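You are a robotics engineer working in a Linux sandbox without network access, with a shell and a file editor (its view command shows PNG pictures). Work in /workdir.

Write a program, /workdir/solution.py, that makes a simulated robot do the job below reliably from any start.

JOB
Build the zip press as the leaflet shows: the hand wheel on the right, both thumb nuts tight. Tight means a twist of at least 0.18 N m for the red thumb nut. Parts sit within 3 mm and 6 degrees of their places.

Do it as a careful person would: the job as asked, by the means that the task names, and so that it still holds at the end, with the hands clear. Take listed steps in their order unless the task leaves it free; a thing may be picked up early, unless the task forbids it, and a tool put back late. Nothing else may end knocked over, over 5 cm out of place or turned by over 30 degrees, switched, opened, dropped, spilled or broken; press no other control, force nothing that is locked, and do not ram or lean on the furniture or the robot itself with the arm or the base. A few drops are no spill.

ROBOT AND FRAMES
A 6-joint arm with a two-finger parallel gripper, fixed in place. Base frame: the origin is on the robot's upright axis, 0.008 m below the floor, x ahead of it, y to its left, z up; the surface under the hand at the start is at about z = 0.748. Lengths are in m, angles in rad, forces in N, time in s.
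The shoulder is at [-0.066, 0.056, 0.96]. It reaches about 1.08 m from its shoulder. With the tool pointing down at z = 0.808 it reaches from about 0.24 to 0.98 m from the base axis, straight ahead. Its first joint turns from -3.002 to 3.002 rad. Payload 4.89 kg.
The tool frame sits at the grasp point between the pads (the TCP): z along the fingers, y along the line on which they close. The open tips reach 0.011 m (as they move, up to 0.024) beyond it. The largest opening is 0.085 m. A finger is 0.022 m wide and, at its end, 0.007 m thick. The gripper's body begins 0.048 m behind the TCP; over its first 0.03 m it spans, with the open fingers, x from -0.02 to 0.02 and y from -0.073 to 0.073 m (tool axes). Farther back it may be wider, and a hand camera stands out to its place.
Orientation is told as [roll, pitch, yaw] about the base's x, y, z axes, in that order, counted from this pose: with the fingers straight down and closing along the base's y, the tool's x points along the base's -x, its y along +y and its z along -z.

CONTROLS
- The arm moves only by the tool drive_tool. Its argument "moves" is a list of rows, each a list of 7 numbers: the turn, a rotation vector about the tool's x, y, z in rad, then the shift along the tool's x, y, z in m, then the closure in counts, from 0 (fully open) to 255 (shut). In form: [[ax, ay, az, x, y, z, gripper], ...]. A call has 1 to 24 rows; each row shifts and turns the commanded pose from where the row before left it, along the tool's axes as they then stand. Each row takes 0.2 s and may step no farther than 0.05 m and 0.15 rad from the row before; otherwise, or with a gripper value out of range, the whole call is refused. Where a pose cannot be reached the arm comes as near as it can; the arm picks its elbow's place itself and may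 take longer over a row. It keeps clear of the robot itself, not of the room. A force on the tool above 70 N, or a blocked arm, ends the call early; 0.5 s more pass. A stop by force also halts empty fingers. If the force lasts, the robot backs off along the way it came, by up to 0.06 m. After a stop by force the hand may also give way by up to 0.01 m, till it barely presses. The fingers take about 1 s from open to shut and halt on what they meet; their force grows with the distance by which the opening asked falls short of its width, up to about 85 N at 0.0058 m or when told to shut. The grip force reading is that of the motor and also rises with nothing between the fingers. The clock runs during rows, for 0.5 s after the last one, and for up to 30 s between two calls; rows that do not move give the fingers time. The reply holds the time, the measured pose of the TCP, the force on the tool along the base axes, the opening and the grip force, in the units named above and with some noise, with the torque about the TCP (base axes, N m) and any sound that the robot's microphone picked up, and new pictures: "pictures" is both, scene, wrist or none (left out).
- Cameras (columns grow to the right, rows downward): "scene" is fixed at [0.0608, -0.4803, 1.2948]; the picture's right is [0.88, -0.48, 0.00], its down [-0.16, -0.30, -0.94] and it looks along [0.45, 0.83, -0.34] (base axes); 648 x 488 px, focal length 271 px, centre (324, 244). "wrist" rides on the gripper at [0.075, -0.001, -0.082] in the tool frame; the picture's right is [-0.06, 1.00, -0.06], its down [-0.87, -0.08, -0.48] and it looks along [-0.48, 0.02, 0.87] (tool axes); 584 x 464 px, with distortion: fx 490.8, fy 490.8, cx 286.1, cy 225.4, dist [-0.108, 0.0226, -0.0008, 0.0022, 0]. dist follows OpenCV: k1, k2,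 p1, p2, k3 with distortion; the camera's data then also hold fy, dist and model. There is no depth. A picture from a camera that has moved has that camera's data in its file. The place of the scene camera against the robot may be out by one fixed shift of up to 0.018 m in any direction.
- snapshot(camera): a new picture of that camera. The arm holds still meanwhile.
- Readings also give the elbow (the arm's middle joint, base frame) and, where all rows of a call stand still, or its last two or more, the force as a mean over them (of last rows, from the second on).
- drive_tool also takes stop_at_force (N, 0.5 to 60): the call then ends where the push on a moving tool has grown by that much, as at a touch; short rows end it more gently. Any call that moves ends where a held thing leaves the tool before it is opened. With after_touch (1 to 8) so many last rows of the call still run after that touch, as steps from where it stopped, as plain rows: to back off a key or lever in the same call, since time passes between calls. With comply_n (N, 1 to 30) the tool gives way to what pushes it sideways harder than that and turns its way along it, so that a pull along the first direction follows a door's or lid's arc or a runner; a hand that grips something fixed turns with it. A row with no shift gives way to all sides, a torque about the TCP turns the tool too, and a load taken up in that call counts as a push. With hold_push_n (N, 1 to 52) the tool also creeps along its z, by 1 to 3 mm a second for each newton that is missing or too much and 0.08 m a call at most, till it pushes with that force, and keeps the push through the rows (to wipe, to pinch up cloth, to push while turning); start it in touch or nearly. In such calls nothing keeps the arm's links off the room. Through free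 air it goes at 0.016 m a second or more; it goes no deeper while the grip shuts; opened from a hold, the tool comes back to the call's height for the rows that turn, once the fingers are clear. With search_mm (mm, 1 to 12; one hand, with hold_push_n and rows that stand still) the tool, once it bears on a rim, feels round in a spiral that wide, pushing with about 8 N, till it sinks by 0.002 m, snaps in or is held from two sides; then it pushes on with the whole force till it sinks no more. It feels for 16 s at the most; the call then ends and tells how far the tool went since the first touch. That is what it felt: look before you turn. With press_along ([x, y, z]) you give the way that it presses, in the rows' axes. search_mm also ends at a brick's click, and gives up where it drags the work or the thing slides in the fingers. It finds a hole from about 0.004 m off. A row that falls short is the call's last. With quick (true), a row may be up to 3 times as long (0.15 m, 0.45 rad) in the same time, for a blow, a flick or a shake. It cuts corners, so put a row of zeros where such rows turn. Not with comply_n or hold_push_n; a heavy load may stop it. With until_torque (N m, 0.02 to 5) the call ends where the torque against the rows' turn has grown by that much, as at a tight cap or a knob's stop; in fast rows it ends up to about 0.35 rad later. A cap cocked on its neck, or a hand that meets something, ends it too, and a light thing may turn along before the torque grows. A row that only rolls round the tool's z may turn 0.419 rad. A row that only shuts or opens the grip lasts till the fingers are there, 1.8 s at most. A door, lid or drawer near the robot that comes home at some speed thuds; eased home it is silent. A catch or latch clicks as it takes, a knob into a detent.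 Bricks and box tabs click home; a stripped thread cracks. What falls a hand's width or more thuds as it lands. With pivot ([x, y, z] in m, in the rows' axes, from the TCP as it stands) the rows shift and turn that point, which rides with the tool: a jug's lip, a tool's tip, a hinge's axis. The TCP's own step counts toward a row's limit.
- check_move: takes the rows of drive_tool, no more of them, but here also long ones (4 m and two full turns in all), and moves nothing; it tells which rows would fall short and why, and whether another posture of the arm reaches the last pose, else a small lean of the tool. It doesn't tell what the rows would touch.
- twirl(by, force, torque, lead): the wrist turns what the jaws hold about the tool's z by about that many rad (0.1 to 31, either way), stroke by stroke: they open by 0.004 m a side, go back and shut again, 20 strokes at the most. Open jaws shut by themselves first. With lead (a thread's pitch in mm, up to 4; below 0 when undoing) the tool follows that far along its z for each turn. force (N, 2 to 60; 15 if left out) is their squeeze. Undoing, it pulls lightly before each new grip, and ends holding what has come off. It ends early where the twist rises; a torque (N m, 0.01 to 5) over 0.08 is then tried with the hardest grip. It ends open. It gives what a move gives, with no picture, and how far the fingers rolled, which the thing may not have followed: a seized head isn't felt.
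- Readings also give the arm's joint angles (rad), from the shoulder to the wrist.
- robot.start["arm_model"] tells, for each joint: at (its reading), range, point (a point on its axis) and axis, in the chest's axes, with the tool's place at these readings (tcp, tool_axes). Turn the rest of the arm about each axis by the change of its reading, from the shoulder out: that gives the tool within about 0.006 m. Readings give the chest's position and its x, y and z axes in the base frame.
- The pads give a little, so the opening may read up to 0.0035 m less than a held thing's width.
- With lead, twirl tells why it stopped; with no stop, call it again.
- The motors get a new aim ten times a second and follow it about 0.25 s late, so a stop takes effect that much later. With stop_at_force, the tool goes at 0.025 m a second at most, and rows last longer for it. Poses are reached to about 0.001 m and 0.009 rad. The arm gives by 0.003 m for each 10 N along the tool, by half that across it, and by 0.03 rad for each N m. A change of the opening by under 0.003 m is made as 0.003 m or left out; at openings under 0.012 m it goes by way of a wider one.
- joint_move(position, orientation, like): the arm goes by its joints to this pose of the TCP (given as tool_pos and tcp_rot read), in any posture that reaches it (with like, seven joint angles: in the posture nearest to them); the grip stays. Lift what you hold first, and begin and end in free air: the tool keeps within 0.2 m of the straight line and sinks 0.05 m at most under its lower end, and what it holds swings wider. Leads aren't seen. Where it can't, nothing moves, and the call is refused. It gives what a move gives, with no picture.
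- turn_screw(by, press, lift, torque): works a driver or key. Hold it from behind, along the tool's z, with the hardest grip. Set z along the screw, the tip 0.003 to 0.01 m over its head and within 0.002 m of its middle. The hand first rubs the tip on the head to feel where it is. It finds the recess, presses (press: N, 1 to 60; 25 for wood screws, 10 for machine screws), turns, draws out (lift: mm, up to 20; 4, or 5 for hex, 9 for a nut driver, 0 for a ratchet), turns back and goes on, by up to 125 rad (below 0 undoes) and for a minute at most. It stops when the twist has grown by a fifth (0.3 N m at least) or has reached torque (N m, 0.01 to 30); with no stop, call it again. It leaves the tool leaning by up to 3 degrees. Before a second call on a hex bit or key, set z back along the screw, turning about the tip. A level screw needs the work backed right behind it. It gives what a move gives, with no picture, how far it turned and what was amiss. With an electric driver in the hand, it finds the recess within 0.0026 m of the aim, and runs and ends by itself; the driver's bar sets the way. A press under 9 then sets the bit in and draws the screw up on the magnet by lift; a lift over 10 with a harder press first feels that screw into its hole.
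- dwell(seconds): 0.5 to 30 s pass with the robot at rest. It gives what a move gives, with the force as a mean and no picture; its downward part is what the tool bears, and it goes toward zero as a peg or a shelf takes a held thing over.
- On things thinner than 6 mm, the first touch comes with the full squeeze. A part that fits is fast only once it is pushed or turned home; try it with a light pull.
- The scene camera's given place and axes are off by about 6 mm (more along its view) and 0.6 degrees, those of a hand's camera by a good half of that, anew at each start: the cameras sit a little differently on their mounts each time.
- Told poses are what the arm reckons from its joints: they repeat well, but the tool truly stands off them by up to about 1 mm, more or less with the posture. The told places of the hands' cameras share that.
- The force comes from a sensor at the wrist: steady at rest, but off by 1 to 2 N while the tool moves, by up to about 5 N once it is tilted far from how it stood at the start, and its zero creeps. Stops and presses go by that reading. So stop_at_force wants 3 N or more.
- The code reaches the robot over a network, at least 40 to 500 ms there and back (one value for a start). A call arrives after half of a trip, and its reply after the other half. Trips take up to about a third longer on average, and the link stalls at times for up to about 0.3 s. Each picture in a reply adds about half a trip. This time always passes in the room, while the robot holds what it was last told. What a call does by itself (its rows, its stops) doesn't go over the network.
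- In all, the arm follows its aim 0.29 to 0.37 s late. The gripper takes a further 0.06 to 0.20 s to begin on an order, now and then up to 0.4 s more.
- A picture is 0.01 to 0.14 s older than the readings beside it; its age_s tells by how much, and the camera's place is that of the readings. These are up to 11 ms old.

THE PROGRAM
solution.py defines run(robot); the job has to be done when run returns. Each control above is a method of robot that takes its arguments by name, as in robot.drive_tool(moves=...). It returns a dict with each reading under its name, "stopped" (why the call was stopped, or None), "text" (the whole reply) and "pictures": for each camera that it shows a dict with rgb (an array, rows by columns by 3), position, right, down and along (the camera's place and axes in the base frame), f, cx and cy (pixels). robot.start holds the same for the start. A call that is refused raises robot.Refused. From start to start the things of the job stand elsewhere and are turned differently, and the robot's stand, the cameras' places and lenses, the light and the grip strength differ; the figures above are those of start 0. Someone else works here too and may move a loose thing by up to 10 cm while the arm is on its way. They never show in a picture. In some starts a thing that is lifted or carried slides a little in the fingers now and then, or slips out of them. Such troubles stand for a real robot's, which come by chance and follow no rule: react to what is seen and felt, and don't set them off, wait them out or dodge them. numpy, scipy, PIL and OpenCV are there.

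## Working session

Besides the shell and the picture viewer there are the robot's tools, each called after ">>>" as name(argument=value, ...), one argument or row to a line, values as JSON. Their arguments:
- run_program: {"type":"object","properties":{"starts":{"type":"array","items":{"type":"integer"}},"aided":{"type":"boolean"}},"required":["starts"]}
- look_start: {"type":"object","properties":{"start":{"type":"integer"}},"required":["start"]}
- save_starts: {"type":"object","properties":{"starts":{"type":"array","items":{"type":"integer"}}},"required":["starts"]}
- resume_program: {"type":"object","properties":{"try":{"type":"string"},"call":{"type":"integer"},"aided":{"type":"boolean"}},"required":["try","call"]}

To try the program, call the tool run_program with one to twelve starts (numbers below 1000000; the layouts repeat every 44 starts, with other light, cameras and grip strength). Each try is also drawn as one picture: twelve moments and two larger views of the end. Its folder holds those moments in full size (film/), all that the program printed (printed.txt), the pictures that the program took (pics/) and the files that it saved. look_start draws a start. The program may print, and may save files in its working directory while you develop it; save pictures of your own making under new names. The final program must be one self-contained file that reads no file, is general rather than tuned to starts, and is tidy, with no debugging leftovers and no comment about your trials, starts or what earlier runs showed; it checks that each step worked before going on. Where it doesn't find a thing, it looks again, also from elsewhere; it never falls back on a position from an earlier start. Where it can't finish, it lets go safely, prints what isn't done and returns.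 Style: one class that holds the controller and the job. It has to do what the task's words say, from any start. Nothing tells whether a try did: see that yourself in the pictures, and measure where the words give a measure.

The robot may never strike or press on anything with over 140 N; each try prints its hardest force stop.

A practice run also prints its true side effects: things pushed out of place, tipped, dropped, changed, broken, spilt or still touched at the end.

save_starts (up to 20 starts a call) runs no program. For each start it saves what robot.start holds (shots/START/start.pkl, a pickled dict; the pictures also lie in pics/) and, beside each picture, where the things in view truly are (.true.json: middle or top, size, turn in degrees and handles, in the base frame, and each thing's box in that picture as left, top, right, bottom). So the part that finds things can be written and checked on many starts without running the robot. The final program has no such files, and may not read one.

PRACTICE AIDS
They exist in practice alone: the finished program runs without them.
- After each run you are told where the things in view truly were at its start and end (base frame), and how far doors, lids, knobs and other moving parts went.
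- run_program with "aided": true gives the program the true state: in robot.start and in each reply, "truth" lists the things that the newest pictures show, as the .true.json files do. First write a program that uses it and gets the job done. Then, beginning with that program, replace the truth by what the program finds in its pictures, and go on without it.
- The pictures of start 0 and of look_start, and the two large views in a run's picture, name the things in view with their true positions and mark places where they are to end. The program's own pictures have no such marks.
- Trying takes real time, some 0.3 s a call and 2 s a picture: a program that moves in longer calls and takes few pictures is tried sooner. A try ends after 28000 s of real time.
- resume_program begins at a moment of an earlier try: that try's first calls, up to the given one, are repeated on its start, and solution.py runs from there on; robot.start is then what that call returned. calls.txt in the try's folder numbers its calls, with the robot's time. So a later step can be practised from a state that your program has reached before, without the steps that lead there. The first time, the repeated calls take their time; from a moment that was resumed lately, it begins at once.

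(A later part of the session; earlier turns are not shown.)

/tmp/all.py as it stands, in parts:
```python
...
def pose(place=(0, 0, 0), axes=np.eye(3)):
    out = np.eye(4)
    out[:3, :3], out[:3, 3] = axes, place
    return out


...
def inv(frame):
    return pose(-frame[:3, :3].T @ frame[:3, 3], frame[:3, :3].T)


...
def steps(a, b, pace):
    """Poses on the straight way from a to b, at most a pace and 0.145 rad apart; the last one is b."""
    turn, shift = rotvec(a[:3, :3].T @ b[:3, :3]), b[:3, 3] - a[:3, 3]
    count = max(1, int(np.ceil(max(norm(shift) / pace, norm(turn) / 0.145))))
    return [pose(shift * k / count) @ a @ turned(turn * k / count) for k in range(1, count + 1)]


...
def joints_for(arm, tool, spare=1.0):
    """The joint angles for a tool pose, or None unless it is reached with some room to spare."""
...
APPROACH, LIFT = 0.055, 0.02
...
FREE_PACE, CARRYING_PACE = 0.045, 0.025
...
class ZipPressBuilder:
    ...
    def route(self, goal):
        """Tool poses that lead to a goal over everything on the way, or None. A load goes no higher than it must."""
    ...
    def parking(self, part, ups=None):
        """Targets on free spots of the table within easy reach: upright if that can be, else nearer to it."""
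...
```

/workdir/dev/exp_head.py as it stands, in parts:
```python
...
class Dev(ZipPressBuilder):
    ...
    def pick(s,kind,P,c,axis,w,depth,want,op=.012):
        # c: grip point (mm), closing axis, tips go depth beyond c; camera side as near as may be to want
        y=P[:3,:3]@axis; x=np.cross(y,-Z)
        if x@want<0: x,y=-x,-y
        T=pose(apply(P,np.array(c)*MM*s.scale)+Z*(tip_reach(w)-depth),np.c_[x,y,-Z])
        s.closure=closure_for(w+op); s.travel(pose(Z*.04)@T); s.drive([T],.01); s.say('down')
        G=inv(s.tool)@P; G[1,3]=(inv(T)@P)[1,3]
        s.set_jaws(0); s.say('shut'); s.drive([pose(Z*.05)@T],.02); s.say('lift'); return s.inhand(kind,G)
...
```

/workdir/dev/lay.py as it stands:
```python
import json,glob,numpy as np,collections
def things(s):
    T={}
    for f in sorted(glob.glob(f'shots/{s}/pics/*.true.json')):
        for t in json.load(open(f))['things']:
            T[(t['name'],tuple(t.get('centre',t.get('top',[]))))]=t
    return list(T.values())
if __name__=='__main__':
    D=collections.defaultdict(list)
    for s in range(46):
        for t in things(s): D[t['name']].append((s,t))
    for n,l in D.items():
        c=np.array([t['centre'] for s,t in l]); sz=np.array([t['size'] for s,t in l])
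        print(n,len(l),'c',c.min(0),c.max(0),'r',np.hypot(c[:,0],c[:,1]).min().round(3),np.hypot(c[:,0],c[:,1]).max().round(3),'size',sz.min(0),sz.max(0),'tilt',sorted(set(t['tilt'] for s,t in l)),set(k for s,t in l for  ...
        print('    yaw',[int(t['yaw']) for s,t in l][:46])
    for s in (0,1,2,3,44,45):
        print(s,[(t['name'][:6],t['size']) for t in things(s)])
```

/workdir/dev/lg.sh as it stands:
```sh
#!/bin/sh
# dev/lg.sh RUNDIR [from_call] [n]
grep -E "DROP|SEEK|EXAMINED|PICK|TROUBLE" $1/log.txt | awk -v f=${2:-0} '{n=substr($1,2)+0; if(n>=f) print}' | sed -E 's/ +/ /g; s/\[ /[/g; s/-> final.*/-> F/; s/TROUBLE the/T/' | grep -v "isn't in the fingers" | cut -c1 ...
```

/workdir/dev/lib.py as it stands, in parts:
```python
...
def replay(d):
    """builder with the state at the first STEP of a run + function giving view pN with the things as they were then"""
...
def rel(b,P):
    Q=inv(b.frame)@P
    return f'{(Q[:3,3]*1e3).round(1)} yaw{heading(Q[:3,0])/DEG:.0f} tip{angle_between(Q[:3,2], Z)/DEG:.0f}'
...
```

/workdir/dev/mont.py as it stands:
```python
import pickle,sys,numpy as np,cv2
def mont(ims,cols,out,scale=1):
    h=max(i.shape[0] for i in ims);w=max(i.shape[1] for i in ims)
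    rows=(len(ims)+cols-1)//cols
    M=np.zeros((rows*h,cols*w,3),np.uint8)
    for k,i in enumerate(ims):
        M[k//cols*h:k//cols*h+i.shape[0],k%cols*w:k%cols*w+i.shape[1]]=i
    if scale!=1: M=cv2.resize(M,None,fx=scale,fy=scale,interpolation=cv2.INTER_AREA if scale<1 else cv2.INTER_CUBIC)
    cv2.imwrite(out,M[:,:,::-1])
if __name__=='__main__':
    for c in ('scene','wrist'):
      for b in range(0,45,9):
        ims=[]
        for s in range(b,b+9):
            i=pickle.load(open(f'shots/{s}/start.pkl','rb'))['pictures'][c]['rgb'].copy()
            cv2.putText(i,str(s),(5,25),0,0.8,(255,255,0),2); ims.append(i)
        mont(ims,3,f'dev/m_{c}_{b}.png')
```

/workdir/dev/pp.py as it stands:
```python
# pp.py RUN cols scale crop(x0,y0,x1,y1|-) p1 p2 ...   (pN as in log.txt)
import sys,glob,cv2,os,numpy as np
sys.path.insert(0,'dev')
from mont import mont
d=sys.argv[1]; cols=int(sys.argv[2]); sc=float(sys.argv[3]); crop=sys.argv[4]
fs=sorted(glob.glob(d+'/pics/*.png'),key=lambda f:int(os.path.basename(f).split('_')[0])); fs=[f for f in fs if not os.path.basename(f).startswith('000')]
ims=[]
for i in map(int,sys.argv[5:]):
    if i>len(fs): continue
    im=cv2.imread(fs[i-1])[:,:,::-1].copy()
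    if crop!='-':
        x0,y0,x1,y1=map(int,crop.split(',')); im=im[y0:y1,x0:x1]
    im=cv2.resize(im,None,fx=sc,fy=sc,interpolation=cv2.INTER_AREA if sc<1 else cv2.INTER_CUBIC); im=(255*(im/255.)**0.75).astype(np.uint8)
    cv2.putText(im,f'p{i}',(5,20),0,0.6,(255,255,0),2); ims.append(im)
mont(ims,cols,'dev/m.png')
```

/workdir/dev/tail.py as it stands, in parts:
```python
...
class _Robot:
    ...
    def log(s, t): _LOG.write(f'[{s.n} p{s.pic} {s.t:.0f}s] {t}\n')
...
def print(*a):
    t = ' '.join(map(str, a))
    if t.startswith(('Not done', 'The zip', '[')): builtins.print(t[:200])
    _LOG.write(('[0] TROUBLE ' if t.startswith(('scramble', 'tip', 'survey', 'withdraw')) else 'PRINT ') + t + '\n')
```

```bash
cd /workdir && dev/lg.sh runs/017_start46 0 400 | grep -n -E "shelf|TROUBLE|T " | head -24; for s in 48 49 50 51 52; do echo == $s; dev/lg.sh runs/017_start$s 0 400 | grep -E "TROUBLE| T |SEEK|PRESS" | head -12; done
```

```text
10:[0] TROUBLE scramble: the thumb nut has shifted too far in the fingers
11:[134 p49 324s] PICK shelf [-17.7 130. -0. ] yaw63 tip0 tilt20 w48/60 cost3.6 -> PARK [160.8 -186.5 33.6] yaw136 tip75
12:[142 p51 348s] SEEK shelf
13:[156 p57 387s] EXAMINED shelf [103.3 -48.6 19. ] yaw84 tip82
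14:[156 p57 387s] PICK shelf [103.3 -48.6 19. ] yaw84 tip82 tilt0 w69/81 cost3.1 -> PARK [265.4 -256.2 19. ] yaw46 tip82
15:[178 p64 440s] EXAMINED shelf [266.1 -256. 19. ] yaw46 tip82
16:[178 p64 440s] PICK shelf [266.1 -256. 19. ] yaw46 tip82 tilt0 w69/81 cost2.9 -> PARK [174.5 -179.9 19. ] yaw1 tip82
17:[198 p69 474s] PICK shelf [175.2 -178.7 19. ] yaw1 tip82 tilt0 w69/81 cost2.9 -> PARK [279.5 -144.9 19. ] yaw1 tip82
22:[0] TROUBLE scramble: a move ended early (it fell short)
25:[0] TROUBLE scramble: a move ended early (stopped in row 11: the force on the tool changed by as much as was asked; the commanded pose now lies on the
27:[0] TROUBLE scramble: the bridge plate has shifted too far in the fingers
30:[313 p102 764s] SEEK shelf
31:[326 p108 807s] EXAMINED shelf no
32:[333 p111 837s] EXAMINED shelf no
33:[363 p126 924s] EXAMINED shelf no
34:[370 p129 956s] EXAMINED shelf no
35:[400 p144 1038s] EXAMINED shelf no
36:[406 p147 1067s] EXAMINED shelf no
56:[675 p235 1724s] T thumb nut has shifted too far in the fingers
58:[693 p239 1780s] T thumb nut has shifted too far in the fingers
63:[767 p256 2350s] SEEK shelf
64:[797 p271 2422s] EXAMINED shelf no
65:[804 p274 2458s] EXAMINED shelf no
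66:[835 p289 2553s] EXAMINED shelf no
== 48
[0] TROUBLE scramble: the feed shelf has shifted too far in the fingers
[0] TROUBLE scramble: the feed shelf has shifted too far in the fingers
[474 p136 1084s] T thumb nut has shifted too far in the fingers
[503 p142 1204s] TROUBLE a move ended early (stopped in row 3: the force on the tool changed by as much as was asked; the commanded pose now lies on t
== 49
[0] TROUBLE scramble: the thumb nut sits badly in the fingers
[0] TROUBLE scramble: the thumb nut sits badly in the fingers
[122 p43 262s] SEEK shelf
[142 p51 327s] SEEK shelf
[536 p160 1382s] SEEK nut
[597 p180 1583s] SEEK nut
== 50
[49 p22 109s] SEEK nut
[0] TROUBLE scramble: the thumb nut sits badly in the fingers
[102 p39 221s] SEEK nut
[0] TROUBLE scramble: the thumb nut has shifted too far in the fingers
[0] TROUBLE scramble: the thumb nut doesn't go down into its place
[194 p64 400s] SEEK nut
[231 p76 489s] SEEK shelf
[0] TROUBLE scramble: the feed shelf has shifted too far in the fingers
[0] TROUBLE scramble: the feed shelf has shifted too far in the fingers
[295 p96 659s] SEEK shelf
[342 p111 772s] SEEK block
[0] TROUBLE tip: the bridge plate is no longer where it was
== 51
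[0] TROUBLE scramble: there is no free way for the hand
[196 p61 498s] T bearing block has shifted too far in the fingers
[200 p61 510s] SEEK block
[310 p93 771s] SEEK block
[378 p116 935s] T bearing block isn't seen in its place
[394 p122 1016s] T bearing block sits badly in the fingers
[406 p127 1064s] T bearing block is no longer where it was
[423 p133 1123s] T bearing block sits badly in the fingers
[433 p137 1150s] SEEK block
[514 p164 1347s] T thumb nut has shifted too far in the fingers
== 52
[0] TROUBLE scramble: the feed shelf has shifted too far in the fingers
[0] TROUBLE scramble: the feed shelf has shifted too far in the fingers
[0] TROUBLE scramble: the feed shelf has shifted too far in the fingers
[0] TROUBLE scramble: the feed shelf has shifted too far in the fingers
[0] TROUBLE scramble: the bearing block doesn't go down into its place
[0] TROUBLE scramble: a move ended early (stopped in row 9: the force on the tool changed by as much as was asked; the commanded pose now lies on the 
[0] TROUBLE scramble: a move ended early (stopped in row 8: the force on the tool changed by as much as was asked; the commanded pose now lies on the 
[0] TROUBLE scramble: a move ended early (stopped in row 8: the force on the tool changed by as much as was asked; the commanded pose now lies on the 
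[347 p106 829s] SEEK shelf
[441 p137 1042s] T bearing block is no longer where it was
[567 p172 1555s] T thumb nut has shifted too far in the fingers
[591 p179 1650s] T thumb nut has shifted too far in the fingers
```

```bash
cd /workdir && for s in 49 50; do echo == $s; n=$(grep "STEP scrambled" runs/017_start$s/log.txt | sed -E 's/\[([0-9]+).*/\1/'); dev/lg.sh runs/017_start$s $n 400 | sed -E 's/\[[-0-9. ]+\] //g' | grep -v "tip0 tilt0.*-> F" | cut -c1-110; done
```

```text
== 49
[390 p120 850s] PICK block yaw134 tip180 tilt35 w28/40 cost17.0 -> PARK yaw-71 tip90
[406 p124 889s] PICK block yaw-70 tip90 tilt35 w28/40 cost6.2 -> PARK yaw134 tip0
[481 p146 1032s] EXAMINED nut yaw129 tip47
[481 p146 1032s] PICK nut yaw129 tip47 tilt45 w25/37 cost4.9 -> F
[505 p151 1278s] PICK nut yaw89 tip180 tilt55 w25/37 cost32.4 -> PARK yaw-71 tip90
[528 p158 1360s] EXAMINED nut yaw-71 tip90
[528 p158 1360s] PICK nut yaw-71 tip90 tilt0 w25/37 cost13.4 -> PARK yaw134 tip47
[536 p160 1382s] SEEK nut
[549 p166 1413s] EXAMINED nut yaw92 tip180
[551 p167 1444s] PICK nut yaw89 tip180 tilt55 w25/37 cost32.4 -> PARK yaw-71 tip90
[574 p174 1524s] EXAMINED nut yaw-71 tip90
[574 p174 1524s] PICK nut yaw-71 tip90 tilt0 w25/37 cost13.4 -> PARK yaw134 tip47
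[589 p178 1565s] PICK nut yaw145 tip47 tilt0 w25/37 cost2.1 -> PARK yaw179 tip0
[597 p180 1583s] SEEK nut
[610 p186 1613s] EXAMINED nut yaw175 tip47
[612 p187 1622s] PICK nut yaw180 tip47 tilt11 w25/31 cost4.9 -> PARK yaw134 tip0
[650 p196 1874s] PICK shelf yaw44 tip180 tilt45 w69/81 cost30.9 -> PARK yaw179 tip82
[666 p200 1914s] PICK shelf yaw179 tip82 tilt28 w69/81 cost7.2 -> PARK yaw179 tip0
== 50
[393 p128 897s] SEEK shelf
[406 p134 929s] EXAMINED shelf yaw122 tip180
[406 p134 929s] SEEK nut
[420 p140 967s] EXAMINED nut yaw-25 tip90
[448 p148 1020s] SEEK block
[461 p154 1050s] EXAMINED block yaw6 tip0
[516 p170 1168s] PICK block yaw96 tip180 tilt35 w28/40 cost16.9 -> PARK yaw-25 tip90
[532 p174 1206s] PICK block yaw-25 tip90 tilt35 w28/40 cost5.0 -> PARK yaw-173 tip0
[600 p193 1365s] PICK nut yaw52 tip180 tilt55 w25/37 cost32.2 -> PARK yaw-25 tip90
[617 p197 1439s] PICK nut yaw-25 tip90 tilt35 w25/37 cost5.1 -> PARK yaw-173 tip0
[657 p206 1696s] PICK nut yaw-25 tip90 tilt35 w25/37 cost5.3 -> PARK yaw-173 tip0
[703 p218 1973s] EXAMINED shelf yaw122 tip180
[703 p218 1973s] PICK shelf yaw122 tip180 tilt55 w38/50 cost19.3 -> PARK yaw-173 tip75
[720 p222 2018s] PICK shelf yaw-173 tip75 tilt20 w49/61 cost3.6 -> PARK yaw-173 tip0
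```

```bash
cd /workdir && cat > dev/rg.sh <<'E'
#!/bin/sh
# dev/rg.sh RUNDIR from to : full log lines
awk -v f=$2 -v t=$3 '{n=substr($1,2)+0; if(n>=f && n<=t) print}' $1/log.txt | sed -E 's/ +/ /g; s/\[ /[/g; s/ [0-9]+s\]/]/' | cut -c1-${4:-170}
E
chmod +x dev/rg.sh; dev/rg.sh runs/017_start46 198 313 | grep -v "match" | head -70
```

```text
[198 p69] PICK shelf [175.2 -178.7 19. ] yaw1 tip82 tilt0 w69/81 cost2.9 -> PARK [279.5 -144.9 19. ] yaw1 tip82
[201 p70] drive11 [6] [175.7 -187.4 46.1] F[-0. 0.4 0.2] w82.0 
[202 p70] drive1 [] [175.7 -187.4 46. ] F[0.1 0.4 1.1] w69.2 
[203 p71] hold 0.73 w-0.2 at [-8.2 0.1 26.7] d[0.6 0.1 -0. ] [0. 0.7 0.1]
[204 p71] drive5 [20] [175. -187.6 66. ] F[-0. 0.1 -0.9] w69.2 
[205 p71] drive8 [] [281.3 -153.8 66.9] F[-0.1 0.2 0.4] w0.0 ['stopped in row 8: the held thing left the tool; the commanded pose is now the measured one']
[207 p72] PICK block [113.7 39.7 -0. ] yaw92 tip0 tilt35 w28/40 cost5.2 -> PARK [-189.5 114.6 10. ] yaw3 tip90
[211 p73] drive11 [6] [112.8 53.5 35. ] F[0.7 -0.4 0.1] w40.0 
[212 p73] drive1 [] [112.7 53.6 35.2] F[0.6 -0.4 0.4] w28.0 
[213 p74] hold 0.73 w0.0 at [8.2 -0. 36.8] d[-0.1 -0. 0. ] [-0. 0.1 0.2]
[214 p74] drive5 [20] [113.6 54. 55.2] F[1. -0.1 -0.9] w28.0 
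[216 p75] hold 0.75 w0.0 at [8.2 -0. 37. ] d[-0. -0. 0.2] [0. 0.3 -0.1]
[217 p75] drive1 [] [-154.8 115.4 44.9] F[2. 1.2 -0.7] w28.0 
[218 p75] drive1 [5] [-154.9 115.4 45. ] F[2. 1.2 -0.7] w28.0 
[219 p75] drive17 [5] [-154.5 114.8 24.6] F[2.4 1.3 0.5] w28.0 ['stopped in row 17']
[219 p75] lowered [-0. 0.8 -0.1]
[220 p75] drive1 [] [-154.7 114.8 24.6] F[2.2 1.2 -0. ] w36.4 
[223 p76] PICK block [-189.5 113.7 10. ] yaw3 tip90 tilt35 w28/40 cost5.0 -> PARK [-175. 115. 28.9] yaw-179 tip180
[226 p77] drive11 [6] [-189.5 113.9 30.2] F[-0.3 -0.4 -1.8] w40.0 
[227 p77] drive1 [] [-189.5 114.1 30.5] F[-0.2 -0.4 -1.5] w28.0 
[228 p78] hold 0.76 w0.0 at [11.3 -0.2 16.5] d[-0.6 -0.2 -0. ] [-0.2 -0. -0.3]
[229 p78] drive5 [20] [-189.4 114.2 49.9] F[0.4 -0.6 -2.2] w28.0 
[231 p79] hold 0.81 w0.0 at [11.3 -0.2 16.5] d[0. -0. -0.] [-0.1 0.1 -0. ]
[232 p79] drive1 [] [-154.9 116.1 49.1] F[1.7 1.5 -0.3] w28.0 
[233 p79] drive1 [5] [-155. 116.1 49. ] F[1.6 1.4 -0. ] w28.0 
[234 p79] drive17 [5] [-154.6 115.3 28.8] F[1.5 1.2 0.5] w28.0 ['stopped in row 17']
[234 p79] lowered [-0.4 -0.4 0.3]
[235 p79] drive1 [] [-154.7 115.4 28.8] F[1.5 1.2 -0.1] w36.4 
[238 p80] PICK bridge [242.4 126.5 -0. ] yaw134 tip0 tilt35 w48/60 cost5.3 -> PARK [209.8 -190.5 72.3] yaw3 tip90
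[241 p81] drive12 [6] [234.4 135.8 32.1] F[0. -0.7 -1. ] w60.4 
[242 p81] drive1 [] [234.3 135.8 32.2] F[-0.1 -0.1 -0.9] w48.0 
[243 p82] hold 0.89 w-0.2 at [-9. -0.1 33.6] d[-0.4 -0.1 1.8] [-0. -0. -0.]
[244 p82] drive5 [20] [234.5 135.3 52.1] F[0.3 -0.4 -3.7] w48.0 
[246 p82] drive1 [] [211.2 -221.8 106.1] F[0.8 0.8 -4. ] w48.0 
[247 p83] hold 0.79 w-0.2 at [-9.1 -0.1 33.7] d[-0. 0. 0.] [0. -0.1 0. ]
[248 p83] drive1 [] [211.2 -221.8 106.1] F[0.8 0.6 -4. ] w48.0 
[249 p83] drive1 [5] [210.7 -223.2 105.3] F[0.7 0.9 -4. ] w48.0 
[250 p83] drive17 [5] [210.8 -223. 84.9] F[1. 0.7 -1.4] w48.0 ['stopped in row 17']
[250 p83] lowered [0.6 -0.3 -0.2]
[251 p83] drive1 [] [210.8 -223. 84.8] F[0.8 0.7 -1.5] w56.4 
[254 p84] PICK bridge [210.1 -190.8 72.3] yaw-6 tip90 tilt55 w48/60 cost8.3 -> PARK [210. -200. 18.9] yaw91 tip180
[257 p85] drive11 [6] [209.2 -183.8 88.1] F[2.1 -0.1 -1.1] w60.4 
[258 p85] drive1 [] [209.1 -183.8 87.8] F[2. -0.4 -1.2] w48.0 
[259 p86] hold 0.72 w-0.2 at [-9.1 -0. 14.6] d[-0.5 -0. 0.1] [-0.5 -0. -0. ]
[260 p86] drive5 [20] [208.8 -184. 107.3] F[1.6 -0.2 -3.6] w48.0 
[262 p86] drive20 [20] [215.4 -215.5 141.4] F[0.1 0.4 -3.8] w48.0 
[263 p86] drive1 [] [215.5 -215.4 141.4] F[-0.3 0.6 -1.3] w56.4 ['heard: thud']
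[264 p86] drive5 [] [215.5 -246.7 186.3] F[0.1 0.7 -1.3] w56.4 ['heard: thud']
[266 p87] EXAMINE bridge [221.7 -193.6 18.9] yaw100 tip180
[272 p90] EXAMINED bridge [221.6 -193.8 18.9] yaw100 tip180
[272 p90] PICK bridge [221.6 -193.8 18.9] yaw100 tip180 tilt0 w48/60 cost2.2 -> PARK [210. -200. 18.9] yaw46 tip180
[275 p91] drive11 [6] [221.9 -193.8 25.9] F[0.5 -0.1 -0. ] w60.4 ['stopped in row 11']
[276 p91] drive24 [20] [222.1 -193.4 144. ] F[-0.2 0.1 -0.7] w60.4 
[277 p91] drive2 [20] [221.5 -193.8 153.7] F[-0.1 -0.1 -0.7] w60.4 
[279 p92] PICK bridge [221.7 -193.9 18.9] yaw100 tip180 tilt0 w48/60 cost2.3 -> PARK [210. -200. 18.9] yaw46 tip180
[282 p93] drive11 [6] [221.2 -194.3 23. ] F[0.6 0.5 0.5] w60.4 
[283 p93] drive1 [] [221.3 -194.2 23.1] F[-0.2 0.1 -0.4] w48.4 
[284 p94] hold 0.74 w0.2 at [-0.6 -0.2 4.3] d[-0.6 -0.2 -0.3] [-0.6 0.1 -0.2]
[285 p94] drive5 [20] [221.3 -194.1 42.6] F[-0.1 0.1 -2.8] w48.4 
[287 p95] hold 0.76 w0.2 at [-0.5 -0.4 4.3] d[0. -0.1 0. ] [-0.4 -0. 0. ]
[288 p95] drive23 [20] [209.4 -201.4 153.2] F[0.1 -0.1 -3.5] w48.4 
[290 p95] drive24 [5] [209.5 -200.4 38.6] F[0.3 0.4 -2.5] w48.4 ['stopped in row 18']
[291 p95] drive1 [] [209.6 -200.3 38.6] F[0.2 0.8 -0.7] w60.4 
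[294 p96] EXAMINE bridge [209.2 -201.5 18.9] yaw34 tip180
[300 p99] EXAMINED bridge [209.2 -201.8 18.9] yaw34 tip180
[300 p99] PICK bridge [209.2 -201.8 18.9] yaw34 tip180 tilt0 w48/60 cost2.0 -> PARK [210. -200. 18.9] yaw46 tip180
[303 p100] drive11 [6] [208.9 -201.6 23.5] F[-0.1 -0.1 -0.3] w60.4 
[304 p100] drive1 [] [208.8 -201.7 23.6] F[-0.1 0.1 0. ] w48.0 
[305 p101] hold 0.71 w-0.2 at [-0.3 -0.1 4.5] d[-0.3 -0.1 -0.1] [-0.1 0.1 -0. ]
[306 p101] drive5 [20] [208.7 -201.5 43.6] F[-0.2 -0.2 -3. ] w48.0 
```

```bash
cd /workdir; grep -n -E "^(261|262|275) " runs/017_start46/calls.txt | cut -c1-300; head -3 runs/017_start46/calls.txt | cut -c1-200; for s in 46 48 49 50 51 52; do echo == $s; grep -B3 -E "TROUBLE.*(shifted|ended early|sits badly|no longer)" runs/017_start$s/log.txt | grep -E "hold|TROUBLE|\[6\]|match" | sed -E 's/ +/ /g; s/\[ /[/g; s/ [0-9]+s\]/]/; s/(scramble: |TROUBLE |the )//g' | cut -c1-105 | head -24; done
```

```text
261:261 631.7 s drive_tool
262:262 636.6 s drive_tool
275:275 670.5 s drive_tool
1 0.3 s snapshot
2 4.1 s drive_tool
3 4.4 s snapshot
== 46
[128 p47] hold 0.69 w-0.3 at [-0.2 -0. 10.6] d[-0.2 -0. -0. ] [-0.1 0.2 -0. ]
[132 p48] hold 0.67 w-0.3 at [-0.3 -0.1 10. ] d[-0.1 -0. -0.5] [-0. 2.2 -0. ]
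[0] thumb nut has shifted too far in fingers
[259 p86] hold 0.72 w-0.2 at [-9.1 -0. 14.6] d[-0.5 -0. 0.1] [-0.5 -0. -0. ]
[0] a move ended early (it fell short)
[274 p91] match bridge 0.77 v1 g1 [221.4 -193.7 18.9] yaw100 tip180 moved [-0.2 0.1 -0. ]
[275 p91] drive11 [6] [221.9 -193.8 25.9] F[0.5 -0.1 -0. ] w60.4 ['stopped in row 11']
[0] a move ended early (stopped in row 11: force on tool changed by as much as was asked; commanded pose 
[284 p94] hold 0.74 w0.2 at [-0.6 -0.2 4.3] d[-0.6 -0.2 -0.3] [-0.6 0.1 -0.2]
[287 p95] hold 0.76 w0.2 at [-0.5 -0.4 4.3] d[0. -0.1 0. ] [-0.4 -0. 0. ]
[0] bridge plate has shifted too far in fingers
[671 p234] hold 0.68 w-0.7 at [-8.4 0.1 31.1] d[-0.6 0.1 -0.2] [-0. -4.1 -0. ]
[675 p235] hold 0.70 w-0.7 at [-7.5 -0.1 30.4] d[0.9 -0.1 -0.7] [-0.1 1.1 -0.1]
[675 p235] thumb nut has shifted too far in fingers
[689 p238] hold 0.70 w-0.7 at [-0.1 -0.1 30.8] d[-0.6 -0.1 -1. ] [0. 1.6 0. ]
[693 p239] hold 0.76 w-0.7 at [-0.3 -0.1 31. ] d[-0.1 0. 0.2] [0.1 0. -0. ]
[693 p239] thumb nut has shifted too far in fingers
== 48
[126 p42] hold 0.59 w0.7 at [-22.4 0.2 31.9] d[4.1 0.2 1.5] [0.2 6.7 -0. ]
[130 p43] hold 0.61 w0.7 at [-24.3 0. 31. ] d[-1.9 -0.2 -1. ] [-0.1 -3.4 0. ]
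[0] feed shelf has shifted too far in fingers
[143 p46] hold 0.63 w0.7 at [-26.5 0. 29.6] d[-0. 0. -0.8] [0.2 -1.6 -0.2]
[146 p47] hold 0.60 w0.7 at [-26.4 0.1 32.5] d[0.1 0. 2.8] [-0. 3.8 0.1]
[0] feed shelf has shifted too far in fingers
[471 p135] hold 0.59 w-1.0 at [-7.5 0.1 30.3] d[1.3 0.1 0. ] [0.1 1.8 0.1]
[474 p136] hold 0.70 w-1.0 at [-7.9 0.1 30.3] d[-0.4 -0. -0. ] [0. -2.3 0. ]
[474 p136] thumb nut has shifted too far in fingers
[503 p142] a move ended early (stopped in row 3: force on tool changed by as much as was asked; commanded
== 49
[45 p22] hold 0.05 w-0.2 at [6.1 0. 29.9] d[0. 0. 0.] [0. 0. 0.]
[0] thumb nut sits badly in fingers
[55 p25] hold 0.16 w-0.6 at [6.1 -0. 29.9] d[0. 0. 0.] [0. 0. 0.]
[0] thumb nut sits badly in fingers
== 50
[97 p38] hold 0.63 w-0.9 at [0.3 -0.2 18.4] d[-0.5 -0.2 -0.2] [0. -0.1 0. ]
[100 p39] hold 0.13 w-2.0 at [0.3 -0.2 18.4] d[0. 0. 0.] [0. 0. 0.]
[0] thumb nut sits badly in fingers
[120 p47] hold 0.65 w-0.4 at [0.7 -0.4 10.1] d[0.7 -0.4 -0.4] [0.3 -0.1 0. ]
[123 p48] hold 0.66 w-0.4 at [0.7 -0.4 10. ] d[0. 0. -0.1] [0.1 0.1 0. ]
[0] thumb nut has shifted too far in fingers
[264 p88] hold 0.73 w1.0 at [-18.5 -0.1 34.2] d[7.9 -0.1 3.8] [-0.2 12.5 0.3]
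[268 p89] hold 0.44 w1.0 at [-19.3 0.1 33.6] d[-0.8 0.2 -0.6] [0.1 -1.3 0.1]
[0] feed shelf has shifted too far in fingers
[289 p95] hold 0.66 w1.0 at [-18.2 -0.1 34. ] d[8.2 -0.1 3.6] [-0.2 12.5 0.2]
[293 p96] hold 0.43 w1.0 at [-19.2 0. 33.8] d[-0.9 0.1 -0.2] [0. -1. 0.3]
[0] feed shelf has shifted too far in fingers
[372 p121] match bridge 0.85 v1 g16 [12.8 93.2 -0. ] yaw32 tip0
[374 p122] match bridge 0.02 v1 g1 [12.7 93.3 -0. ] yaw31 tip0 moved [-0.1 0.1 -0. ]
[0] tip: bridge plate is no longer where it was
== 51
[193 p60] hold 0.50 w1.1 at [-1.4 0.5 41.3] d[-1.4 0.5 2. ] [-1.8 -0.8 0.8]
[196 p61] hold 0.61 w1.1 at [-1.4 1. 41.2] d[0.1 0.5 -0.1] [-1.3 0. -0.2]
[196 p61] bearing block has shifted too far in fingers
[392 p122] hold 0.34 w-0.0 at [-0.1 -0. 39.2] d[0. 0. 0.] [0. 0. 0.]
[394 p122] bearing block sits badly in fingers
[406 p127] match block 0.29 v1 g1 [57.5 -1.3 53.8] yaw-1 tip4 moved [0.1 -1.2 -0. ]
[406 p127] bearing block is no longer where it was
[421 p133] hold 0.32 w-0.0 at [0.1 -0. 39.2] d[0. 0. 0.] [0. 0. 0.]
[423 p133] bearing block sits badly in fingers
[511 p163] hold 0.74 w-0.7 at [-0.5 -0.2 32.7] d[-1. -0.2 0.7] [0.2 2.3 0. ]
[514 p164] hold 0.76 w-0.7 at [-0.4 -0.3 32.7] d[0.1 -0. -0.1] [0.2 0.2 -0. ]
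[514 p164] thumb nut has shifted too far in fingers
== 52
[154 p51] hold 0.59 w0.7 at [-21.7 -0. 33.2] d[5.1 -0. 4. ] [-0. 10.4 -0.2]
[0] feed shelf has shifted too far in fingers
[187 p60] hold 0.58 w0.7 at [-20.9 -0.1 32.2] d[4.8 -0.1 4.9] [-0. 11.2 -0.3]
[0] feed shelf has shifted too far in fingers
[207 p66] hold 0.64 w0.7 at [-24.5 -0. 28.7] d[1.4 -0. -1.9] [0. -1.3 0.1]
[210 p67] hold 0.60 w0.7 at [-19.4 -0.3 32.6] d[5.1 -0.3 3.9] [-0.1 10.9 -0.3]
[0] feed shelf has shifted too far in fingers
[230 p73] hold 0.62 w0.7 at [-17.6 0.1 35.5] d[8.3 0.1 4.9] [-0. 13.3 0.2]
[233 p74] hold 0.62 w0.7 at [-18.9 -0.4 31.8] d[-1.3 -0.5 -3.7] [-0.3 -3.8 -0.2]
[0] feed shelf has shifted too far in fingers
[290 p88] match block 0.87 v1 g1 [136. -168.2 4.5] yaw-139 tip28 moved [-0.4 0.2 0. ]
[291 p88] drive12 [6] [134.7 -169.8 65. ] F[-0.3 0.1 1.2] w39.6 ['stopped in row 9']
[0] a move ended early (stopped in row 9: force on tool changed by as much as was asked; commanded pose n
[302 p93] match block 0.83 v1 g1 [135.9 -168.1 4.6] yaw-139 tip28 moved [-0.4 -0. 0. ]
[303 p93] drive11 [6] [128.2 -174.9 66. ] F[0. -0.8 3.5] w39.3 ['stopped in row 8']
[0] a move ended early (stopped in row 8: force on tool changed by as much as was asked; commanded pose n
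[314 p98] match block 0.82 v1 g1 [136.4 -167.2 4.3] yaw-139 tip28 moved [-0.3 -0.1 0. ]
[315 p98] drive11 [6] [128.1 -174.4 65.6] F[0.1 -1.1 2.8] w40.3 ['stopped in row 8']
[0] a move ended early (stopped in row 8: force on tool changed by as much as was asked; commanded pose n
[439 p136] match block 0.91 v1 g16 [-213.5 323.9 0. ] yaw65 tip0
[441 p137] match block 0.00 v1 g1 [-213.7 324. 0. ] yaw66 tip0 moved [-0.2 0.1 -0. ]
[441 p137] bearing block is no longer where it was
[563 p171] hold 0.51 w-0.4 at [-2.2 0.3 23. ] d[-3. 0.3 4.2] [-0.1 10.6 -0. ]
[567 p172] hold 0.47 w-0.4 at [-1.7 0.5 22.1] d[0.6 0.1 -1. ] [0.1 -4.5 0.1]
```

```bash
cd /workdir; cat > dev/slips.py <<'E'
import re,sys,glob
for f in sorted(sum((glob.glob(f'/workdir/runs/{r}_*/log.txt') for r in sys.argv[1:]),[])):
    L=open(f).read().split('\n'); pick=''
    for i,l in enumerate(L):
        if 'PICK ' in l: pick=l
        if 'left the tool' in l and 'DROP' not in L[i+1]:
            n=pick.split('PICK ')[1].split()[0]
            e=next((x for x in L[i:] if f'EXAMINED {n}' in x and not x.endswith('no')),'EXAMINED none')
            print(f.split('/')[3][:3],f.split('start')[1][:3].strip('/'),l.split()[0],n,re.search(r'tip\d+ tilt\d+ w\d+',pick)[0],re.sub(' +',' ',re.findall(r'\] (\[[^\]]*\]) F',l)[0]),re.search(r' w[\d.]+',l)[0],'->',re.sub(' +',' ',e.split('EXAMINED')[1]).replace(n,''))
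E
python3 dev/slips.py 016 017; dev/rg.sh runs/017_start48 498 504 200; dev/rg.sh runs/017_start51 362 378 130 | grep -v match
```

```text
016 55 [300 bridge tip0 tilt0 w48 [132.2 62.1 98.7]  w12.8 ->   [182.2 118.8 -0. ] yaw126 tip0
017 46 [79 nut tip0 tilt0 w25 [-225.2 132.7 51.9]  w0.0 ->   [-201.5 171.1 15.6] yaw45 tip180
017 46 [141 shelf tip0 tilt20 w48 [ 181.5 -109.5 82. ]  w27.6 ->   [103.3 -48.6 19. ] yaw84 tip82
017 46 [205 shelf tip82 tilt0 w69 [ 281.3 -153.8 66.9]  w0.0 ->  none
017 46 [650 nut tip0 tilt0 w25 [ 80.4 -80.2 106.8]  w0.0 ->   [ 98.1 -107.6 5.3] yaw65 tip47
017 49 [121 shelf tip0 tilt0 w4 [347. 73. 181.8]  w0.0 ->   [389.8 70.8 19.8] yaw166 tip83
017 49 [141 shelf tip83 tilt0 w69 [270.2 10.3 55.2]  w39.3 ->   [187.7 11.8 0. ] yaw108 tip0
017 49 [535 nut tip90 tilt0 w25 [-139.3 120.3 155.5]  w0.0 ->   [-116.7 93.8 15.5] yaw92 tip180
017 49 [596 nut tip47 tilt0 w25 [-138.6 106.1 154.8]  w0.0 ->   [-30.4 221.3 5.3] yaw175 tip47
017 50 [48 nut tip0 tilt35 w25 [ 117.1 -128.6 65. ]  w0.0 ->   [360.1 -77.8 12.6] yaw-25 tip90
017 50 [101 nut tip90 tilt35 w25 [ 149.7 -153.1 46.2]  w0.0 ->   [ 135.6 -154.7 15.7] yaw54 tip180
017 50 [193 nut tip180 tilt0 w25 [ -72. -144. 77.3]  w0.0 ->   [-113. -150. 15.7] yaw50 tip180
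017 50 [230 shelf tip0 tilt20 w49 [-186.1 -87.6 80.9]  w3.2 ->   [-152.9 82.6 40.9] yaw69 tip180
017 50 [294 shelf tip75 tilt55 w38 [-186.8 -204.9 150.1]  w5.7 ->   [-171.6 -228.4 19.1] yaw-49 tip82
017 50 [316 shelf tip82 tilt45 w70 [-183. -231.3 82.4]  w57.2 ->   [-266.9 -214.2 40.9] yaw122 tip180
017 50 [341 block tip90 tilt45 w28 [223.8 36.1 53.9]  w0.0 ->   [223.3 44.7 10.1] yaw-25 tip90
017 50 [447 block tip0 tilt0 w20 [-11.2 51.4 91.9]  w0.0 ->   [-51.7 78.4 -0. ] yaw6 tip0
017 51 [199 block tip0 tilt5 w21 [140. 113.3 100.5]  w0.0 ->   [177.7 137.7 10.4] yaw-43 tip90
017 51 [309 block tip0 tilt0 w21 [-107.6 59.8 124.7]  w0.0 ->   [-116.4 96.6 -0. ] yaw16 tip0
[498 p142] hold 0.72 w-0.5 at [-0.4 -0. 35.9] d[0.1 -0. -0.1] [0. 0.1 -0. ]
[499 p142] drive1 [] [-59.3 16.8 149.8] F[-0. -0.9 -0.5] w24.8 
[500 p142] drive3 [6] [-59.3 16.8 134.8] F[-0.4 -0.9 -0.5] w24.8 
[501 p142] drive10 [6] [-58.8 16.7 131.9] F[0.2 -0.1 -0.2] w24.8 ['stopped in row 4']
[501 p142] lowered [-0.1 -0.2 6.4]
[502 p142] twirl0 [31, 15, 0.3, 1.0] [-58.4 16.9 133.9] F[0.3 -0.8 -0.1] w0.0 ['fingers rolled: 9.704', 'strokes: 4', 'stopped: the grip shut on nothing']
[503 p142] drive3 [8] [-58.4 16.9 133.4] F[0.2 -0.6 0.5] w0.0 ['stopped in row 3']
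[503 p142] TROUBLE a move ended early (stopped in row 3: the force on the tool changed by as much as was asked; the commanded pose now lies on the row's line, as far along as the tool got)
[504 p142] drive5 [20] [-58.5 17.3 153.8] F[0.4 -0.5 -0.8] w0.0 
[504 p142] STEP left thumb nut
[362 p111] hold 0.65 w-0.0 at [0.2 -0.2 40. ] d[0.2 -0.2 0.8] [-0.2 -0.2 0.2]
[363 p111] drive5 [20] [-174.3 116.3 59.4] F[0.5 0.7 -0.1] w20.7 
[365 p112] hold 0.63 w-0.0 at [-0.8 -0.2 40.9] d[-1. -0.1 0.9] [0.1 -0.5 0.2]
[366 p112] drive1 [] [59. -0. 146.7] F[0.8 -0. 0.9] w20.7 
[367 p112] drive4 [12] [59. -0.2 128.4] F[0.2 0.9 0.5] w20.7 
[368 p112] drive17 [12] [59.1 0.5 81.2] F[0.9 3.2 5.5] w20.7 
[368 p112] lowered [-0.4 1.1 -1.5]
[369 p112] drive1 [] [59.1 0.4 81.2] F[0.7 0.7 0.8] w28.9 
[372 p113] EXAMINE block [59.7 -0. 41.8] yaw0 tip0
[378 p116] EXAMINED block [58.8 -2.1 56.7] yaw0 tip4
[378 p116] TROUBLE the bearing block isn't seen in its place
```

```bash
cd /workdir && cat > /tmp/a.py <<'E'
exec(open('/workdir/dev/lib.py').read())
b,view=replay('runs/017_start46')
v=view(86); p=[t for t in b.things if t.name=='bridge'][0]
b.held=p; b.hold=v.kept['hold']; b.aim=b.tool=v.tool; b.closure=255
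T=[t for t in b.parking(p,[-Z]) if 'yaw91' in rel(b,t.place)]; print([rel(b,t.place) for t in T])
g=pose(Z*LIFT)@T[0].place@inv(b.hold)
print(joints_for(b.arm,v.tool)); here=b.aim; n=0
for r in b.route(g): n+=len(steps(here,r,CARRYING_PACE)); here=r; print(n,rel(b,r), r[:3,3], joints_for(b.arm,r))
print(b.arm.limits)
E
python3 /tmp/a.py; sed -n 258,264p runs/017_start46/calls.txt
```

```text
['[ 175.  -200.    18.9] yaw91 tip180', '[ 280.  -200.    18.9] yaw91 tip180', '[-350.  -270.    18.9] yaw91 tip180']
[ 0.113  0.758  1.419  1.339  2.113 -0.43 ]
1 [ 209.2 -184.2  107.8] yaw-89 tip125 [0.583 0.068 0.852] [ 0.113  0.732  1.408  1.301  2.113 -0.43 ]
2 [ 207.  -192.   110.1] yaw-90 tip130 [0.575 0.065 0.855] [ 0.079  0.68   1.461  1.37   2.043 -0.474]
3 [ 204.8 -198.2  112. ] yaw-91 tip135 [0.569 0.062 0.857] [ 0.045  0.629  1.515  1.441  1.974 -0.519]
4 [ 202.8 -202.8  113.1] yaw-92 tip139 [0.565 0.06  0.858] [ 0.011  0.58   1.571  1.514  1.904 -0.564]
5 [ 201.1 -206.1  113.4] yaw-93 tip144 [0.561 0.059 0.858] [-0.023  0.532  1.628  1.591  1.835 -0.609]
6 [ 199.8 -208.2  112.7] yaw-94 tip149 [0.559 0.059 0.857] [-0.057  0.485  1.689  1.673  1.766 -0.654]
7 [ 198.7 -209.4  111. ] yaw-95 tip154 [0.557 0.059 0.856] [-0.091  0.442  1.752  1.76   1.696 -0.699]
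8 [ 197.9 -210.   108.3] yaw-96 tip159 [0.556 0.059 0.853] [-0.125  0.401  1.819  1.853  1.627 -0.744]
9 [ 197.2 -210.   104.6] yaw-96 tip163 [0.556 0.059 0.849] [-0.159  0.365  1.888  1.953  1.558 -0.788]
10 [ 196.6 -209.8   99.9] yaw-97 tip166 [0.555 0.06  0.844] [-0.193  0.333  1.961  2.062  1.488 -0.833]
11 [ 195.8 -209.6   94.2] yaw-97 tip167 [0.555 0.061 0.839] [-0.228  0.308  2.036  2.179  1.419 -0.878]
12 [ 194.6 -209.5   87.6] yaw-97 tip166 [0.554 0.061 0.832] [-0.262  0.291  2.114  2.307  1.35  -0.923]
13 [ 192.9 -209.7   80.2] yaw-97 tip163 [0.553 0.063 0.825] [-0.296  0.283  2.194  2.446  1.28  -0.968]
14 [ 190.4 -210.4   72.2] yaw-96 tip159 [0.551 0.064 0.817] [-0.33   0.288  2.274  2.598  1.211 -1.013]
15 [ 186.8 -211.5   63.7] yaw-94 tip155 [0.547 0.066 0.808] [-0.364  0.31   2.354  2.767  1.141 -1.058]
16 [ 181.9 -213.2   54.8] yaw-92 tip150 [0.543 0.068 0.799] [-0.398  0.352  2.431  2.954  1.072 -1.102]
17 [ 175.4 -215.4   46.1] yaw-89 tip145 [0.537 0.071 0.791] [-0.432  0.42   2.504  3.162  1.003 -1.147]
18 [ 175.4 -215.4   45.9] yaw-89 tip145 [0.537 0.071 0.791] [-0.432  0.421  2.504  3.163  1.003 -1.147]
[[-2.967  2.967]
 [-1.658  1.955]
 [ 0.035  2.862]
 [-1.152  4.765]
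 [-2.967  2.967]
 [-3.054  3.054]]
258 624.4 s drive_tool
259 624.7 s snapshot
260 627.0 s drive_tool
261 631.7 s drive_tool
262 636.6 s drive_tool
263 638.1 s drive_tool
264 640.1 s drive_tool
```

```bash
cd /workdir && grep -n "heard" runs/017_start46/log.txt | cut -c1-150 | head; python3 dev/pp.py runs/017_start46 4 0.55 - 71 72 80 83 84 87 88 89
```

```text
207:[263 p86 638s]    drive1 [] [ 215.5 -215.4  141.4] F[-0.3  0.6 -1.3] w56.4 ['heard: thud']
208:[264 p86 640s]    drive5 [] [ 215.5 -246.7  186.3] F[ 0.1  0.7 -1.3] w56.4 ['heard: thud']
```

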